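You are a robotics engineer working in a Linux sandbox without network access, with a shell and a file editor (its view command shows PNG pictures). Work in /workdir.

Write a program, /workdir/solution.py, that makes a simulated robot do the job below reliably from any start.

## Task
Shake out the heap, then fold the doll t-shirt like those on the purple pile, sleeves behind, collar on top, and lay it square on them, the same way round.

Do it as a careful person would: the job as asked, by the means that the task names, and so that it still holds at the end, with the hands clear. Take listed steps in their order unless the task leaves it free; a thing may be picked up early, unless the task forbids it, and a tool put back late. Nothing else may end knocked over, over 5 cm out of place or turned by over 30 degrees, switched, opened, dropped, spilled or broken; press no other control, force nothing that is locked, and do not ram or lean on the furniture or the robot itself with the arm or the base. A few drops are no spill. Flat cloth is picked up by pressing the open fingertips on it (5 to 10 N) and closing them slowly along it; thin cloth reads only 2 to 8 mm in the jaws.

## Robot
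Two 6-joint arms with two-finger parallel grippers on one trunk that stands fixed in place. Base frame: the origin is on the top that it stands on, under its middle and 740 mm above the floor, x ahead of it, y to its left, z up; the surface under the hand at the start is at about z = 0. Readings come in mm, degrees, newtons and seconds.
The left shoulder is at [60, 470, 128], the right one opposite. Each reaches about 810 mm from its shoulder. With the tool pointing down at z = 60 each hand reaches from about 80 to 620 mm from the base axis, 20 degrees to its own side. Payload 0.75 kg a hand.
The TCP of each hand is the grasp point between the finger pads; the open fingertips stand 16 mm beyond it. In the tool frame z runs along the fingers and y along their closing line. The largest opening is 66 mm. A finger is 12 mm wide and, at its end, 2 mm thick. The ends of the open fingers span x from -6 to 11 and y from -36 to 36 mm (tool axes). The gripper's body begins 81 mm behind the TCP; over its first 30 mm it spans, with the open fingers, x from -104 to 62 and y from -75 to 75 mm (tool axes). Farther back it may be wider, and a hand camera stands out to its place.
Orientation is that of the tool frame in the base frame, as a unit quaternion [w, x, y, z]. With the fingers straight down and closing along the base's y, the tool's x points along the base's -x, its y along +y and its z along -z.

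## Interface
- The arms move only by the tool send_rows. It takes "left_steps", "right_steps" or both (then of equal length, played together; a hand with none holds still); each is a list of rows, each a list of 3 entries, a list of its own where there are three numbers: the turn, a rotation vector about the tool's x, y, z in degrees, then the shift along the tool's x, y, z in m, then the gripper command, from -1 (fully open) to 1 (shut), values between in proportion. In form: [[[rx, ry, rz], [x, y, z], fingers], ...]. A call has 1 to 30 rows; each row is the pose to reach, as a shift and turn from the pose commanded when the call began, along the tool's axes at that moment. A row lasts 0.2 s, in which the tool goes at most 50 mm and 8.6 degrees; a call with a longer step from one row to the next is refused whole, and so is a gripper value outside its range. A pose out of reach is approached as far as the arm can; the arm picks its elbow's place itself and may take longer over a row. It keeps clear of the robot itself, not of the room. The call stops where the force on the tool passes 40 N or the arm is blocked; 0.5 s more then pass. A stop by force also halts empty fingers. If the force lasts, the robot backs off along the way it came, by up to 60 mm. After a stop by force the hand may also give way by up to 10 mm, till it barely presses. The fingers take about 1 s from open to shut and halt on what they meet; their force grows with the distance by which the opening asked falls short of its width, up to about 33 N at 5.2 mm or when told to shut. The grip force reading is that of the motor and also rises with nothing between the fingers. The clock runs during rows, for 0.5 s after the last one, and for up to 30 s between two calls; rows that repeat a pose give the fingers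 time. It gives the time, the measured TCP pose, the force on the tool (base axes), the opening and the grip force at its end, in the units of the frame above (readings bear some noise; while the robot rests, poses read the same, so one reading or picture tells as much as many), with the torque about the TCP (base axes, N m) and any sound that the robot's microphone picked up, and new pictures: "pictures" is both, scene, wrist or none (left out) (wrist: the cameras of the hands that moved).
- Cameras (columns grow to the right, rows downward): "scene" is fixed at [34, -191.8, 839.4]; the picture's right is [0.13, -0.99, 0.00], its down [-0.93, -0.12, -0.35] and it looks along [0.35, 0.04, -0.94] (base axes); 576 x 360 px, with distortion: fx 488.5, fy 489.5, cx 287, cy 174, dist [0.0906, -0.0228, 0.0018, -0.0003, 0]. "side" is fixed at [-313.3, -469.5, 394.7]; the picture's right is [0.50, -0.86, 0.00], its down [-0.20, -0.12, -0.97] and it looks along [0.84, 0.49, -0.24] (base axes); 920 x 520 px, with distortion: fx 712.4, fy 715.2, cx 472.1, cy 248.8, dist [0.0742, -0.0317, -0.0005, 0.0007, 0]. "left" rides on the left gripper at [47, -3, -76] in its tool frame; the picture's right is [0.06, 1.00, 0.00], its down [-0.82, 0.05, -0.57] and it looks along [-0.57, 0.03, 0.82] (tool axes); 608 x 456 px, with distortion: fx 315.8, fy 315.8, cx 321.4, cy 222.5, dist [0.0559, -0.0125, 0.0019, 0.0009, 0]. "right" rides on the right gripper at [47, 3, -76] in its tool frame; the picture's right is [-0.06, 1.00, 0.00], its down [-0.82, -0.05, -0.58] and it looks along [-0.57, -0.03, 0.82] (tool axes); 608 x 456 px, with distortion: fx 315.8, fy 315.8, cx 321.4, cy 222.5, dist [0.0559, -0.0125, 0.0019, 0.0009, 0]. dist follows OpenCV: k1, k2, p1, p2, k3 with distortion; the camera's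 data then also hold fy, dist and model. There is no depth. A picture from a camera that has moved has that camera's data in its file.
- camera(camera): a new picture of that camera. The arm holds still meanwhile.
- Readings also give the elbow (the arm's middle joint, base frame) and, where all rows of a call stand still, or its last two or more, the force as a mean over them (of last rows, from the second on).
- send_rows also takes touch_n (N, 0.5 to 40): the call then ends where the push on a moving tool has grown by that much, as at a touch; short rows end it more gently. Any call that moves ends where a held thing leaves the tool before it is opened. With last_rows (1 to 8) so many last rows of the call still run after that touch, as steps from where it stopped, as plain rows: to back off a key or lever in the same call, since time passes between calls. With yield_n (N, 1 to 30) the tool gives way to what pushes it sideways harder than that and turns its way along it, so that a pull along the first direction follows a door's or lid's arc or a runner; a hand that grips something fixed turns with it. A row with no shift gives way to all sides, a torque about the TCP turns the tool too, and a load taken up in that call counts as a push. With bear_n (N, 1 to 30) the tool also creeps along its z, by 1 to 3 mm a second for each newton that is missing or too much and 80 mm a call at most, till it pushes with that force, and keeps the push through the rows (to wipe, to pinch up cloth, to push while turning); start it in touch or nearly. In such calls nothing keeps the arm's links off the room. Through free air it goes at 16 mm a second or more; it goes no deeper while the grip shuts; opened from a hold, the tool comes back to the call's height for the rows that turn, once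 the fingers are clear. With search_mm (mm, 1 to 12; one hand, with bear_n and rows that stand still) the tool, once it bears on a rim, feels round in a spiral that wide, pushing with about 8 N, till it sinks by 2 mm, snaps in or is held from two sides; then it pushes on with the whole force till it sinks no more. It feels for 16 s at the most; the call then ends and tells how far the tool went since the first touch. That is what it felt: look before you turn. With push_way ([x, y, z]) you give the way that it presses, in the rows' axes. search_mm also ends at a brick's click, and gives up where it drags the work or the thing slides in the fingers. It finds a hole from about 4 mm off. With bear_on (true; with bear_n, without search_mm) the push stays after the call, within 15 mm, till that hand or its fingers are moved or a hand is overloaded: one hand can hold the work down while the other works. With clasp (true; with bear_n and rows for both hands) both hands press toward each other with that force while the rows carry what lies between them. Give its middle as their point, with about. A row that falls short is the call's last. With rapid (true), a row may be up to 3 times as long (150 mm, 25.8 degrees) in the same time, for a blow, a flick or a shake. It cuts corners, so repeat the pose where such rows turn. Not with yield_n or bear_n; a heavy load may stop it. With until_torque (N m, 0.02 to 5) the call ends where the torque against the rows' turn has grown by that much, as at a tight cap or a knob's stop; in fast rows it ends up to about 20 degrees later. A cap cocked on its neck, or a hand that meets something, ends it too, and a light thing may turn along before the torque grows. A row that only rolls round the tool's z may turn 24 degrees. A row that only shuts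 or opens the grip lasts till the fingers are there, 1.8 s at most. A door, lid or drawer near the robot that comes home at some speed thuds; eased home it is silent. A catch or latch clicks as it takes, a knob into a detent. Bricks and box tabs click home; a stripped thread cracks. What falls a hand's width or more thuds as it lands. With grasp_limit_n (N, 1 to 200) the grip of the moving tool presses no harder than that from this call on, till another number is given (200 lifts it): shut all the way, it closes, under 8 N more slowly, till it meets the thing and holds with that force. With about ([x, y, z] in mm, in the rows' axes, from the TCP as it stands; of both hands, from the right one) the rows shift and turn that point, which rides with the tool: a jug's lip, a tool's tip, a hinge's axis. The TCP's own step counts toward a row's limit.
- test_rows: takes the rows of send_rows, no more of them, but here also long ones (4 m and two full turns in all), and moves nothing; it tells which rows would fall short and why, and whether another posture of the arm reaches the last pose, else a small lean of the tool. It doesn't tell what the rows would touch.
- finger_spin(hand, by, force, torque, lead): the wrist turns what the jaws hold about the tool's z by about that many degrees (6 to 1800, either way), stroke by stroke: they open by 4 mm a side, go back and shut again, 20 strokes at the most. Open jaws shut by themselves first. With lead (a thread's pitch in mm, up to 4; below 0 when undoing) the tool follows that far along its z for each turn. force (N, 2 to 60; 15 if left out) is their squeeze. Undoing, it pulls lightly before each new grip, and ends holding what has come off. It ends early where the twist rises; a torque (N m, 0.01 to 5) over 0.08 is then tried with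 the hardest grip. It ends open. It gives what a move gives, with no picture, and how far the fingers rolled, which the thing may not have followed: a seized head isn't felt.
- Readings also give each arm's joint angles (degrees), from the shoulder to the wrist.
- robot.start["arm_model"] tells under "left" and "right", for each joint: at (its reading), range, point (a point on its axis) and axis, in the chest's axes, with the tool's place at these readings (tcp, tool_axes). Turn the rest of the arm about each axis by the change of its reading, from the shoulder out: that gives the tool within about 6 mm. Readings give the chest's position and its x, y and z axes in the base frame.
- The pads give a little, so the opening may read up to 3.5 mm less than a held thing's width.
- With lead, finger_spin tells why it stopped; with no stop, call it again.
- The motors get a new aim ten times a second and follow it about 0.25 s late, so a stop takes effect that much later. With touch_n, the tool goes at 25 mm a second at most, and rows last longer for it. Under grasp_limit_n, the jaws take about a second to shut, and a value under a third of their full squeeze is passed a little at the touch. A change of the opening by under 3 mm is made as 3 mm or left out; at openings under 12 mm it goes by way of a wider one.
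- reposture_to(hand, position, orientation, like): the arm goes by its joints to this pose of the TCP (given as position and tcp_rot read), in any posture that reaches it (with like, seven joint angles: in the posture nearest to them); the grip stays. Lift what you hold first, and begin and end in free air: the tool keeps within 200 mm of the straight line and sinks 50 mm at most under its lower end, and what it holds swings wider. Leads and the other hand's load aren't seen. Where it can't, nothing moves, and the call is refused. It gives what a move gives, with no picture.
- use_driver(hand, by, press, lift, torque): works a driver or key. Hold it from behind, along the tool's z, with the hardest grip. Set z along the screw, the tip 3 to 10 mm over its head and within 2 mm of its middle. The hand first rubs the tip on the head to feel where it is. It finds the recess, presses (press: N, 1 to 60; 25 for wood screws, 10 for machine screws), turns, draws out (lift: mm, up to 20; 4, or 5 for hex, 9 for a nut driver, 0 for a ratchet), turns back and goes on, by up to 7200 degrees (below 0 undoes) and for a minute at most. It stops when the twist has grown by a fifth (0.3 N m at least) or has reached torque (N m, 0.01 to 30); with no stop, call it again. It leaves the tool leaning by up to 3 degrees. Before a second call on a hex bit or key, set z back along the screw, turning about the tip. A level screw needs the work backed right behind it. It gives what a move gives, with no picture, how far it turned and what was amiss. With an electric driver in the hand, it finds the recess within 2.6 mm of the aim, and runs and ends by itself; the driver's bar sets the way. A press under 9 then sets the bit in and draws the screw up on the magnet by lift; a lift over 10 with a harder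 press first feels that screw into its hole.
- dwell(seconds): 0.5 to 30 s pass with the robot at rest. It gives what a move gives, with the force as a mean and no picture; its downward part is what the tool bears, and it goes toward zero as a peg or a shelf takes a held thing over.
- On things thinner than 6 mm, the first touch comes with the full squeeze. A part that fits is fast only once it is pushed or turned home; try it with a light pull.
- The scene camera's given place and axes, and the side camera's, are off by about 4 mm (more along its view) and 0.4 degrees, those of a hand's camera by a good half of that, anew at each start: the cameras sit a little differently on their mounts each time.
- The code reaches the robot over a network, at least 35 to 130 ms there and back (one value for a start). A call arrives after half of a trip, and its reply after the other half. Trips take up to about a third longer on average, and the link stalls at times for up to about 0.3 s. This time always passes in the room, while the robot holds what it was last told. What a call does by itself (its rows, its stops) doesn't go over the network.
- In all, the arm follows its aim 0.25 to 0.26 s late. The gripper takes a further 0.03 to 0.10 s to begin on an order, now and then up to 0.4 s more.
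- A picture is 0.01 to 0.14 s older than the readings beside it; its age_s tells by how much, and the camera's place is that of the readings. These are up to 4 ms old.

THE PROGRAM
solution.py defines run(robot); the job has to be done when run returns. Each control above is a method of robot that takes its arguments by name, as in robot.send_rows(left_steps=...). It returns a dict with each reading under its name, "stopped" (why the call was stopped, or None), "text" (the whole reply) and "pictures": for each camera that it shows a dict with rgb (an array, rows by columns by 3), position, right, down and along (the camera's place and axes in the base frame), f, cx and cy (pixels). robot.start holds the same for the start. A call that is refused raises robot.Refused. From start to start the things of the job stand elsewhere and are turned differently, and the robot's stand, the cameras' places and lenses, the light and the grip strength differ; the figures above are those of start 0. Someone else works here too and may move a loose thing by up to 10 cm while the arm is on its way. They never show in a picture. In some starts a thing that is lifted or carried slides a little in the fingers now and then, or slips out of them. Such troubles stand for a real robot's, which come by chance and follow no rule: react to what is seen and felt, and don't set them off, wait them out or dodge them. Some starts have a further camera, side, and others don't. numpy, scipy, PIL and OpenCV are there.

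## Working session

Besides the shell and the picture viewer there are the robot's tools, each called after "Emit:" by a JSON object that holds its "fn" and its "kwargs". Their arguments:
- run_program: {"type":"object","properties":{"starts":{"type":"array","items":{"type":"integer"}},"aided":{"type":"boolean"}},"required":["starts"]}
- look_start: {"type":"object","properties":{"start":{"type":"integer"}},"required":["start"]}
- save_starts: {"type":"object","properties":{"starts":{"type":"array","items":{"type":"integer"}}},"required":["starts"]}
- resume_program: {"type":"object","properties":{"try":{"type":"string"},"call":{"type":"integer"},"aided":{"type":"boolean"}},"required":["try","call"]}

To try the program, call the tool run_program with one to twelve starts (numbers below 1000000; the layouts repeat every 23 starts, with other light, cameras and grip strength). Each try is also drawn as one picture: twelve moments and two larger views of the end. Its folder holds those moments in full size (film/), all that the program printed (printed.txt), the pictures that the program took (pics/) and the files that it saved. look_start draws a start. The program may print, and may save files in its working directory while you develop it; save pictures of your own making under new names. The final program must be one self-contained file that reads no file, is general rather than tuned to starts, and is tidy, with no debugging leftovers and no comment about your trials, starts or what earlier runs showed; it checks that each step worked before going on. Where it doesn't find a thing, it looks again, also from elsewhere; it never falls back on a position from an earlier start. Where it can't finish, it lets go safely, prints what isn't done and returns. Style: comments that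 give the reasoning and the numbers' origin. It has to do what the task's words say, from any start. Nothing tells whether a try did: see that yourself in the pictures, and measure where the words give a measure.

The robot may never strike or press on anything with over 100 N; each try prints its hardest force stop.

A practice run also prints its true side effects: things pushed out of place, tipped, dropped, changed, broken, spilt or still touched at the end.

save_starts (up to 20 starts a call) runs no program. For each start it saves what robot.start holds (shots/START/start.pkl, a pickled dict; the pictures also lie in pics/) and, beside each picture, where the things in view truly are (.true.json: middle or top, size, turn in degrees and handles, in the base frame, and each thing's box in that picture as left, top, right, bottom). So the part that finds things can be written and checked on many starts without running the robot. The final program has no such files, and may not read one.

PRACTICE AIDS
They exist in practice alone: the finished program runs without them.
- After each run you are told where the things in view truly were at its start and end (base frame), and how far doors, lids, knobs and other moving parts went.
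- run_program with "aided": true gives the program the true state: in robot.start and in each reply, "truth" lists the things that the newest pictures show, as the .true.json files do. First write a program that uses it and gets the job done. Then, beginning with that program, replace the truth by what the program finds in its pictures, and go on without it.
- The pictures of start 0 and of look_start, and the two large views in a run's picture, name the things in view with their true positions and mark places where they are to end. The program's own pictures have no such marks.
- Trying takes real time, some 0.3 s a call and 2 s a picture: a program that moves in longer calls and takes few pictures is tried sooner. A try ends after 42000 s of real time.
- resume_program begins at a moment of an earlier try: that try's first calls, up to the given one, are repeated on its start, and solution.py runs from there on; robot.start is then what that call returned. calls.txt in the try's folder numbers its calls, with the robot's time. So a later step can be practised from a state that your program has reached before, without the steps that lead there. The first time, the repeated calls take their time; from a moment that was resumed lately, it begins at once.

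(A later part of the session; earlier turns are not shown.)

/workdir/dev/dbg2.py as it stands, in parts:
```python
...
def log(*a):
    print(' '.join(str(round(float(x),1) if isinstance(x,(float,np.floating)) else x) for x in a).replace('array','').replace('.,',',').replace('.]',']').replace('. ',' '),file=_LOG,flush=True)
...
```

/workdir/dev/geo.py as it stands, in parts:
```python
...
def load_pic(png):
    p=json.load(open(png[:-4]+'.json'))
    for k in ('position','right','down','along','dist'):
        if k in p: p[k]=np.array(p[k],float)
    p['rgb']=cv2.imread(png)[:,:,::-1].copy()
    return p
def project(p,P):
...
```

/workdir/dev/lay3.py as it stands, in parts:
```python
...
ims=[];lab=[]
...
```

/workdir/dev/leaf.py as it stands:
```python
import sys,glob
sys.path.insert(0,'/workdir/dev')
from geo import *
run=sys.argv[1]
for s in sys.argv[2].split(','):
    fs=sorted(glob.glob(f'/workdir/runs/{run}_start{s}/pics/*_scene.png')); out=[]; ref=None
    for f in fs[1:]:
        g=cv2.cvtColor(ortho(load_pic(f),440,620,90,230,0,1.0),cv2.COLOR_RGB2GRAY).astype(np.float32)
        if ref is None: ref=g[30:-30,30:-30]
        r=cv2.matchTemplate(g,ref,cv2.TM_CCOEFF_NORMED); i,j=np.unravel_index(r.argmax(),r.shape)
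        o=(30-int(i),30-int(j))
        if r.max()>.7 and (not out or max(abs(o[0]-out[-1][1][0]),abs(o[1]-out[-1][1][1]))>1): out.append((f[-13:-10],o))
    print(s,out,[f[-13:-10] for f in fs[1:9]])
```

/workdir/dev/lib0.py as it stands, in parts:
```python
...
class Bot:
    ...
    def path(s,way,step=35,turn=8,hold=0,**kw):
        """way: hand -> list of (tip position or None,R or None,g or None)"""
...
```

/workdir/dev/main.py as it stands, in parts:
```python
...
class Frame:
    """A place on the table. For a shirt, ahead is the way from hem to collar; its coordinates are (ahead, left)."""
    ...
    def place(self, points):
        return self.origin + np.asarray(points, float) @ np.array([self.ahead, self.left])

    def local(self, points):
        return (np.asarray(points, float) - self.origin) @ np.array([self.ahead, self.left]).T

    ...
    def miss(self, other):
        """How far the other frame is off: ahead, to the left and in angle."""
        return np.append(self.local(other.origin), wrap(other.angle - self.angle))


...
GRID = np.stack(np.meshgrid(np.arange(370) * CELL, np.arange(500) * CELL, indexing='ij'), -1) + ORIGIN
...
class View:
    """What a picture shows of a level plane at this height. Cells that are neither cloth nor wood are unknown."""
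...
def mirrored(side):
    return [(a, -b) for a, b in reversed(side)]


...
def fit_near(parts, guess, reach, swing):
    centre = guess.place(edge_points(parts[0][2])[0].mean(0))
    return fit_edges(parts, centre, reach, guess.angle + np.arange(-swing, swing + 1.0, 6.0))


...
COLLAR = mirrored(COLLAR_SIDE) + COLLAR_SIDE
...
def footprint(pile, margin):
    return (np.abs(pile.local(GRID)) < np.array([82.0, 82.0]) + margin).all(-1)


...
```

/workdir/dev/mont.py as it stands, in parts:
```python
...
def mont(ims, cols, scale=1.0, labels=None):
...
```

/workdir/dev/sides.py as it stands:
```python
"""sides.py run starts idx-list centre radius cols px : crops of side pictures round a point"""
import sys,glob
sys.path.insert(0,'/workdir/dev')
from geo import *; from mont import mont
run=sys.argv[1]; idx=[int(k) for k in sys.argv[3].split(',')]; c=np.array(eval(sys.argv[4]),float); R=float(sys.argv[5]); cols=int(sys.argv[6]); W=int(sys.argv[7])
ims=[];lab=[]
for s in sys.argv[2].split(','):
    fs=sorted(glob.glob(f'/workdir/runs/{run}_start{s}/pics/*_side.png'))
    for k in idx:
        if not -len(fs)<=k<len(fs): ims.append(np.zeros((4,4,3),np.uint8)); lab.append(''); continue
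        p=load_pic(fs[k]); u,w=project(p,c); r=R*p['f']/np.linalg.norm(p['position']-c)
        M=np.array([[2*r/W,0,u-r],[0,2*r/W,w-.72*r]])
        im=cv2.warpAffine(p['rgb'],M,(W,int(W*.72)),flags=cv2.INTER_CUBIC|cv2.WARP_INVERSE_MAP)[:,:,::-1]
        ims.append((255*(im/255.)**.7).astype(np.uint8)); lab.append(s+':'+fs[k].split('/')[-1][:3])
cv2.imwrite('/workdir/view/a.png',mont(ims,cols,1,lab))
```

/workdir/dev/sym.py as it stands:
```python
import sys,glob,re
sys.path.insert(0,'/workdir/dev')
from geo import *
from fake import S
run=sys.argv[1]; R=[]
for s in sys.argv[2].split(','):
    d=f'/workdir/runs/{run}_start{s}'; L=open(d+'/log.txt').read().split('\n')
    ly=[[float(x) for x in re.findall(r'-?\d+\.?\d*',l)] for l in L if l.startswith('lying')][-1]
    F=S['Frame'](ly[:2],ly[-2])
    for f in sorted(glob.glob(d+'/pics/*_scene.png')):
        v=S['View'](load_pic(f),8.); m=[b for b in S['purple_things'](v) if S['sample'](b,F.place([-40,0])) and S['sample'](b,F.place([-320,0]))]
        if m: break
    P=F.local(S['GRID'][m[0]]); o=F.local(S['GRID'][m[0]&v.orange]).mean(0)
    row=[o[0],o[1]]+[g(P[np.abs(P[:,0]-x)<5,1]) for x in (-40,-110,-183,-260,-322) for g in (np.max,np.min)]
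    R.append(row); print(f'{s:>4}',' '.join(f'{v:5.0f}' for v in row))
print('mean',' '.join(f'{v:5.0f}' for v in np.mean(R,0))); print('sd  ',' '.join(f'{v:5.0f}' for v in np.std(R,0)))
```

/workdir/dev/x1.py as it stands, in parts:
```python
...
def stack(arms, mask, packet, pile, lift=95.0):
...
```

```bash
cd /workdir && cat > dev/t6.py <<'EOF'
import sys,glob,re
sys.path.insert(0,'/workdir/dev')
from geo import *; from mont import mont
from fake import S
globals().update({k:S[k] for k in 'Frame View fit_near COLLAR mirrored footprint GRID edge_points'.split()})
run=sys.argv[1]; ims=[];lab=[]
side=[(-165.,36.),(-140.,45.),(-115.,38.),(-104.,18.)]; CH=mirrored(side[::-1])+side[::-1]
for s in sys.argv[2].split(','):
    d=f'/workdir/runs/{run}_start{s}'; sc=sorted(glob.glob(d+'/pics/*_scene.png'))
    L=open(d+'/log.txt').read().split('\n'); k=[i for i,l in enumerate(L) if l.startswith('STACK')]
    n=sum(1 for l in L[k[0]:] if l.startswith('  plan')); i=len(sc)-2-n
    m=[j for j,l in enumerate(L) if l.startswith('MID')][0]; j=max(j for j in range(m) if L[j].startswith('PILE'))
    p=[float(x) for x in re.findall(r'-?\d+\.?\d*',L[j])]; F=Frame(p[:2],p[2]); pic=load_pic(sc[i])
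    v=View(pic,56.,hidden=~footprint(F,90.)); t=eval([l for l in L if l.startswith('LAID')][0][5:])
    c,mis=fit_near([(v.cloth,v.known,COLLAR),(v.orange,v.known,CH)],Frame(F.place([84,0]),F.angle),42.,18.)
    print(s,F.miss(c).round(),round(mis,1),'neck',F.local(t['neck'][:2]).round(),'print',c.local(GRID[v.orange]).mean(0).round())
    a,b=np.meshgrid(np.arange(125,-125,-1.),np.arange(125,-125,-1.),indexing='ij')
    uv=project(pic,np.dstack([F.place(np.stack([a,b],-1)),np.full(a.shape,56.)])).astype(np.float32)
    im=cv2.remap(pic['rgb'],uv[...,0],uv[...,1],cv2.INTER_CUBIC)[:,:,::-1]; im=(255*(im/255.)**.7).astype(np.uint8).copy()
    for line in (COLLAR,CH): cv2.polylines(im,[(125-F.local(c.place(line)))[:,::-1].round().astype(np.int32)],False,(0,255,0))
    ims.append(im); lab.append(s)
cv2.imwrite('/workdir/view/a.png',mont(ims,6,1,lab))
EOF
python3 dev/t6.py 036 106,111,120,131,136,138,117,123,124,132,139,137
```

```text
106 [ 99. -27.  -4.] 3.2 neck [ 93. -37.] print [-143.    6.]
111 [ 90. -11.   1.] 2.8 neck [ 77. -23.] print [-137.    1.]
120 [88. -1.  3.] 2.7 neck [80. -1.] print [-136.   -1.]
131 [93. -4. -3.] 2.1 neck [ 80. -12.] print [-141.    4.]
136 [ 95. -16.  -1.] 2.4 neck [ 85. -19.] print [-138.   -0.]
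138 [85. -1.  5.] 2.8 neck [87. -8.] print [-138.   -0.]
117 [82. 12. 12.] 2.6 neck [76.  7.] print [-133.    3.]
123 [ 92. -28.  -5.] 3.0 neck [ 94. -37.] print [-138.    5.]
124 [95.  5.  4.] 2.9 neck [80. -5.] print [-141.    0.]
132 [ 95. -25.  -2.] 2.5 neck [ 91. -35.] print [-139.    1.]
139 [91. -8. -1.] 2.6 neck [ 87. -16.] print [-138.    2.]
137 [90.  8.  7.] 2.1 neck [84.  2.] print [-137.    1.]
```

View /workdir/view/a.png

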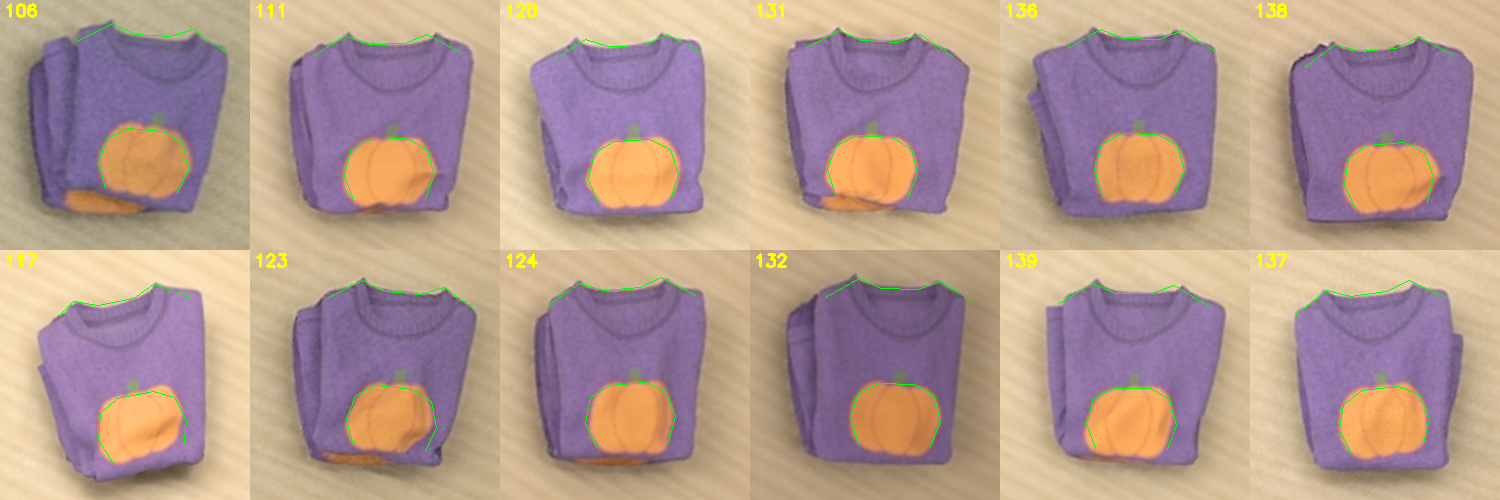

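```bash
cd /workdir && for s in 106 111 120 131 136 138 117 123 124 132 139 137; do echo $s $(grep -h "^END" runs/036_start$s/log.txt | sed -E "s/ oc .* neck/ neck/; s/ +/ /g; s/, /,/g; s/\{.*//" | cut -c4-); done; python3 dev/sides.py 036 106,111,120,131,136,138,117,123,124,132,139,137 4 "(245,-200,45)" 135 4 400;  python3 dev/ends.py 036 106,111,120,131,136,138,117,123,124,132,139,137 laid side 4 0.7
```

```text
106 pile [ 415 -466] -34.0 lower [([-2,-3,1])] corners [[-83,-68,51],[82,-102,49],[84,77,45],[-60,58,45]] neck [[94,-36,36]] centre [[6,-15,53]] top 74.0
111 pile [ 456 -471] 26.0 lower [([ 9,5,-1])] corners [[-78,59,51],[-89,-63,64],[73,-98,55],[73,69,56]] neck [[83,-24,42]] centre [[-4,-10,52]] top 72.0
120 pile [ 324 -427] -3.0 lower [([ 6,-2,1])] corners [[-83,60,58],[-83,-74,59],[82,-74,55],[60,88,56]] neck [[83,1,43]] centre [[-6,1,53]] top 73.0
131 pile [ 391 -416] -24.0 lower [([-2,-8,-1])] corners [[-78,-72,61],[61,-96,56],[89,77,46],[-62,68,55]] neck [[91,-7,42]] centre [[5,-6,53]] top 73.0
136 pile [ 399 -372] -16.0 lower [([-0,-9,2])] corners [[-78,-83,58],[80,-93,46],[75,83,56],[-82,63,57]] neck [[92,-19,39]] centre [[-3,-5,53]] top 78.0
138 pile [ 311 -483] 22.0 lower [([14,6,-4])] corners [[-94,65,53],[-94,-72,57],[68,-101,44],[62,77,50]] neck [[81,-8,42]] centre [[-12,-11,51]] top 71.0
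117 pile [ 261 -429] 7.0 lower [([9,4,0])] corners [[-93,52,44],[-81,-80,51],[84,-78,52],[48,84,51]] neck [[78,6,42]] centre [[-17,-6,52]] top 75.0
123 pile [ 379 -482] -10.0 lower [([ 5,-8,1])] corners [[-86,-65,58],[68,-106,43],[69,74,51],[-71,61,53]] neck [[89,-34,42]] centre [[-3,-14,52]] top 78.0
124 pile [ 411 -403] 28.0 lower [([5,4,0])] corners [[-77,61,54],[-79,-66,59],[86,-76,54],[79,74,52]] neck [[92,-1,40]] centre [[-1,-2,53]] top 75.0
132 pile [ 306 -413] -12.0 lower [([ 7,-8,2])] corners [[-84,-73,60],[84,-95,46],[89,54,53],[-79,58,59]] neck [[93,-30,37]] centre [[-3,-8,52]] top 70.0
139 pile [ 389 -459] -24.0 lower [([-2,-8,3])] corners [[-85,-65,50],[68,-97,55],[70,84,47],[-80,61,59]] neck [[89,-12,42]] centre [[-4,-7,53]] top 77.0
137 pile [ 304 -407] 20.0 lower [([12,6,-3])] corners [[-84,58,53],[-80,-70,63],[89,-73,51],[74,77,48]] neck [[91,2,40]] centre [[-5,-3,52]] top 73.0
```

View /workdir/view/a.png

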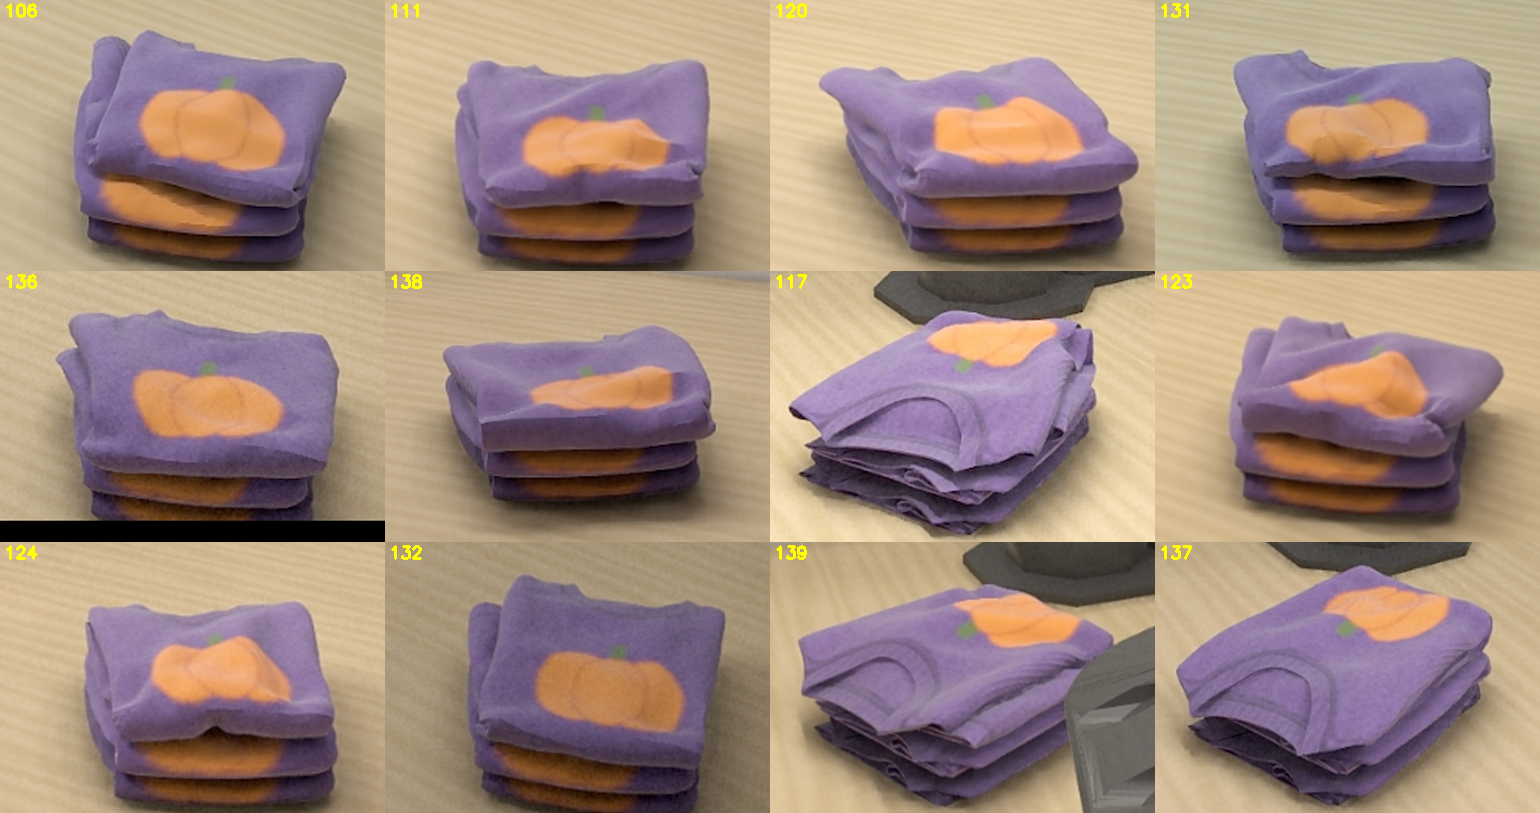

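```bash
cd /workdir && for s in 106 111 120 131 136 138 117 123 124 132 139 137; do echo $s $(grep -h "^LOOK" runs/036_start$s/log.txt | sed -E "s/.*top //" | tr '\n' ' '); done | tr '\n' ';'; python3 - <<'EOF'
import re,numpy as np
U=lambda a:np.array([np.cos(np.radians(a)),np.sin(np.radians(a))])
nums=lambda l:[float(x) for x in re.findall(r'-?\d+\.?\d*',l)]
print()
for s in (106,111,120,131,136,138,117,123,124,132,139,137):
    L=open(f'/workdir/runs/036_start{s}/log.txt').read().split('\n'); out=[]
    K=[i for i,l in enumerate(L) if l.startswith('lying')]
    for k in K[-4:-1]:
        lk=nums([l for l in L[:k] if l.startswith('LOOK')][-1]); ly=nums(L[k]); a=ly[-2]; F=np.array([U(a),U(a+90)]).T
        oc=np.array(lk[:12]).reshape(4,3); out.append(np.c_[(oc[2:,:2]-ly[:2])@F,oc[2:,2]].round().astype(int).tolist())
    print(s,str(out).replace(' ',''))
EOF
python3 dev/sides.py 036 106,111,123,124,117,139 0 "(500,-60,10)" 190 3 520; python3 dev/sides.py 036 106,111,123,124,117,139 1 "(520,-55,10)" 150 3 520
```

```text
106 62.0 37.0 30.0 21.0 27.0 24.0;111 62.0 37.0 23.0 21.0 31.0 24.0;120 62.0 36.0 22.0 24.0 25.0 23.0;131 62.0 35.0 21.0 25.0 25.0 25.0;136 62.0 34.0 28.0 22.0 32.0 27.0;138 62.0 33.0 26.0 19.0 26.0 21.0;117 62.0 26.0 19.0 18.0 29.0 24.0;123 62.0 40.0 21.0 22.0 31.0 27.0;124 62.0 31.0 23.0 21.0 30.0 26.0;132 62.0 32.0 17.0 18.0 26.0 26.0;139 62.0 28.0 20.0 22.0 28.0 26.0;137 62.0 31.0 21.0 18.0 28.0 22.0;
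106 [[[-100,-149,30],[-101,188,3]],[[-90,7,1],[-97,194,3]],[[-93,5,1],[-87,1,9]]]
111 [[[-106,-186,22],[-104,198,2]],[[-94,18,1],[-97,198,2]],[[-90,14,1],[-83,-7,5]]]
120 [[[-99,-187,21],[-106,183,6]],[[-92,34,1],[-105,196,10]],[[-94,37,1],[-87,-16,5]]]
131 [[[-108,-185,14],[-101,202,3]],[[-88,31,1],[-99,207,4]],[[-92,21,1],[-92,-21,5]]]
136 [[[-110,-174,26],[-101,195,1]],[[-83,-4,1],[-97,201,1]],[[-75,-15,1],[-80,19,1]]]
138 [[[-96,-187,24],[-95,188,6]],[[-92,18,1],[-93,192,7]],[[-91,13,1],[-76,-29,9]]]
117 [[[-94,-196,15],[-104,185,1]],[[-94,37,1],[-91,194,2]],[[-88,27,1],[-71,-35,15]]]
123 [[[-102,-196,21],[-104,182,4]],[[-84,35,1],[-99,184,7]],[[-85,-12,7],[-94,-2,12]]]
124 [[[-102,-174,14],[-108,197,1]],[[-93,32,6],[-97,199,2]],[[-95,29,5],[-86,-20,5]]]
132 [[[-103,-199,15],[-97,186,1]],[[-90,33,1],[-95,188,2]],[[-87,33,1],[-76,-42,12]]]
139 [[[-99,-187,20],[-98,192,1]],[[-85,33,1],[-93,197,1]],[[-84,-30,13],[-82,-8,12]]]
137 [[[-98,-192,13],[-105,187,1]],[[-87,22,1],[-90,197,4]],[[-84,16,1],[-78,-22,5]]]
```

View /workdir/view/a.png

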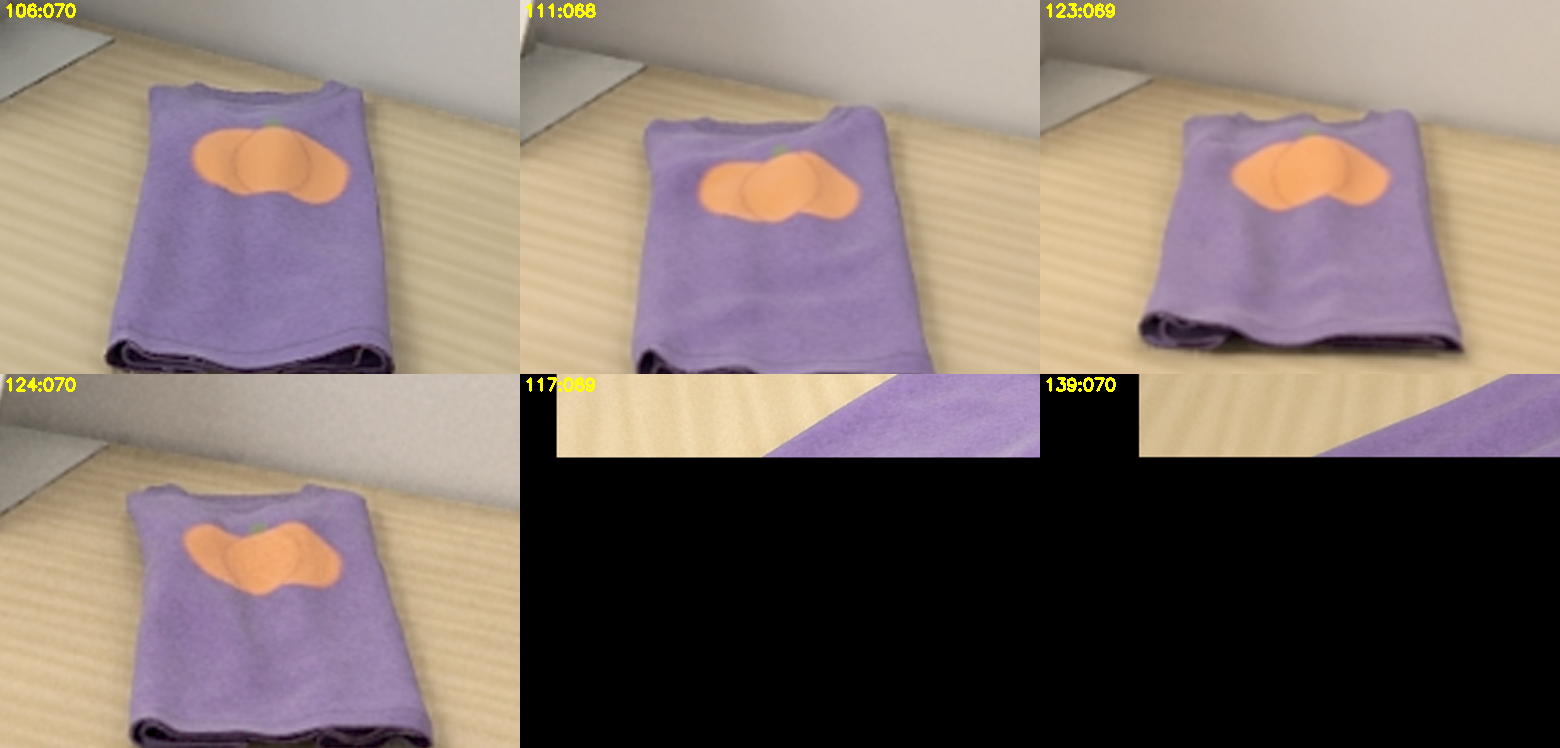

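```bash
cd /workdir && python3 - <<'EOF'
import pickle
for n in (106,132):
    s=pickle.load(open(f'/workdir/shots/{n}/start.pkl','rb'))
    m=s['arm_model']['left']
    J=m['joints'] if isinstance(m,dict) and 'joints' in m else m
    print([(j['at'],j['range']) for j in J], s['chest position'] if 'chest position' in s else [k for k in s], s['pictures']['scene']['position'])
EOF
grep -h -B3 -A2 "^dragged" runs/036_start106/log.txt | cut -c1-160; sed -n 120,127p runs/036_start106/calls.txt; grep -h "^PILE" runs/036_start106/log.txt | sed -n 6p
```

```text
  true rel [([ 0, -1,  0]), ([ 6, -3,  1])]
  at [(([7, 0, 6]), 5.0), (([ 1, -0,  6]), 7.5)]
  at [(([21,  3, 10]), 5.2), (([3, 0, 1]), 7.5)]
dragged t=196.2 | l [ 184 -198   65] e=[25  6  3] w=5.2 | r [ 210 -286   56] e=[ 4  8 -2] w=7.5
 roll [12, 6] ends [([-51,  42]), ([-67, -55])]
STACK [[-76, 67], [-85, 47], [-85, -9], [-80, -16], [-84, -21], [-84, -34], [-79, -39], [-84, -39], [-82, -64], [-29, -82], [37, -95], [69, -97], [75, -93], [86
120 228.9 s send_rows
121 230.5 s send_rows
122 233.7 s send_rows
123 233.8 s camera
124 237.2 s send_rows
125 238.6 s send_rows
126 240.0 s send_rows
127 241.6 s send_rows
PILE [ 248 -207] 25.0 3.2 1.0Traceback (most recent call last):
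  File "<stdin>", line 6, in <module>
TypeError: string indices must be integers, not 'str'
```

```bash
cd /workdir && python3 - <<'EOF'
import pickle,json,numpy as np
for n in (106,132):
    s=pickle.load(open(f'/workdir/shots/{n}/start.pkl','rb'))
    m=s['arm_model']['left']; print([(k,v.get('range')) for k,v in m['joints'].items()] if isinstance(m.get('joints'),dict) else str(m)[:600], s['pictures']['scene']['position'])
print(open('/workdir/runs/036_start106/pics/123_side.json').read()[:600])
EOF
```

```text
{'at': [-0.13, -3.85, 0.0, 90.9, 0.04, 93.73, -0.24], 'range': [[-175.0, 175.0], [-104.0, 70.0], [0.0, 0.0], [2.0, 178.0], [-175.0, 175.0], [-105.0, 126.0], [-175.0, 175.0]], 'point': [[60.0, 470.0, -48.0], [60.0, 470.0, 0.0], [60.0, 470.0, 0.0], [99.3, 470.1, 303.4], [299.0, 470.5, 313.7], [398.9, 470.8, 318.8], [397.5, 470.7, 214.1]], 'axis': [[0.0, 0.0, -1.0], [-0.0022, 1.0, 0.0], [0.0, 0.0, 0.0], [-0.0022, 1.0, 0.0], [-0.9987, -0.0022, -0.0515], [-0.0022, 1.0, -0.0007], [0.0135, 0.0007, 0.9999]], 'slides': [False, False, False, False, False, False, False], 'tcp': [396.2, 470.6, 119.1], 'to [ -55.1  222.4 1012.5]
{'at': [0.16, -3.81, 0.0, 99.25, -0.1, 85.37, 0.14], 'range': [[-175.0, 175.0], [-104.0, 70.0], [0.0, 0.0], [2.0, 178.0], [-175.0, 175.0], [-105.0, 126.0], [-175.0, 175.0]], 'point': [[60.0, 470.0, -48.0], [60.0, 470.0, 0.0], [60.0, 470.0, 0.0], [99.5, 469.9, 303.3], [298.6, 469.3, 284.4], [398.2, 469.1, 274.9], [396.7, 469.2, 170.1]], 'axis': [[0.0, 0.0, -1.0], [0.0028, 1.0, 0.0], [0.0, 0.0, 0.0], [0.0028, 1.0, 0.0], [-0.9955, 0.0028, 0.0948], [0.0029, 1.0, 0.0017], [0.0142, -0.0018, 0.9999]], 'slides': [False, False, False, False, False, False, False], 'tcp': [395.4, 469.4, 75.1], 'tool_axes [  97.8  136.  1035.2]
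{"position": [-349.2, -516.5, 502.4], "right": [0.5607, -0.828, 0.0], "down": [-0.2873, -0.1945, -0.9379], "along": [0.7766, 0.5258, -0.3469], "f": 712.4, "cx": 472.1, "cy": 248.8, "fy": 715.2, "dist": [0.0742, -0.0317, -0.0005, 0.0007, 0], "model": "radial", "age_s": 0.071}
```

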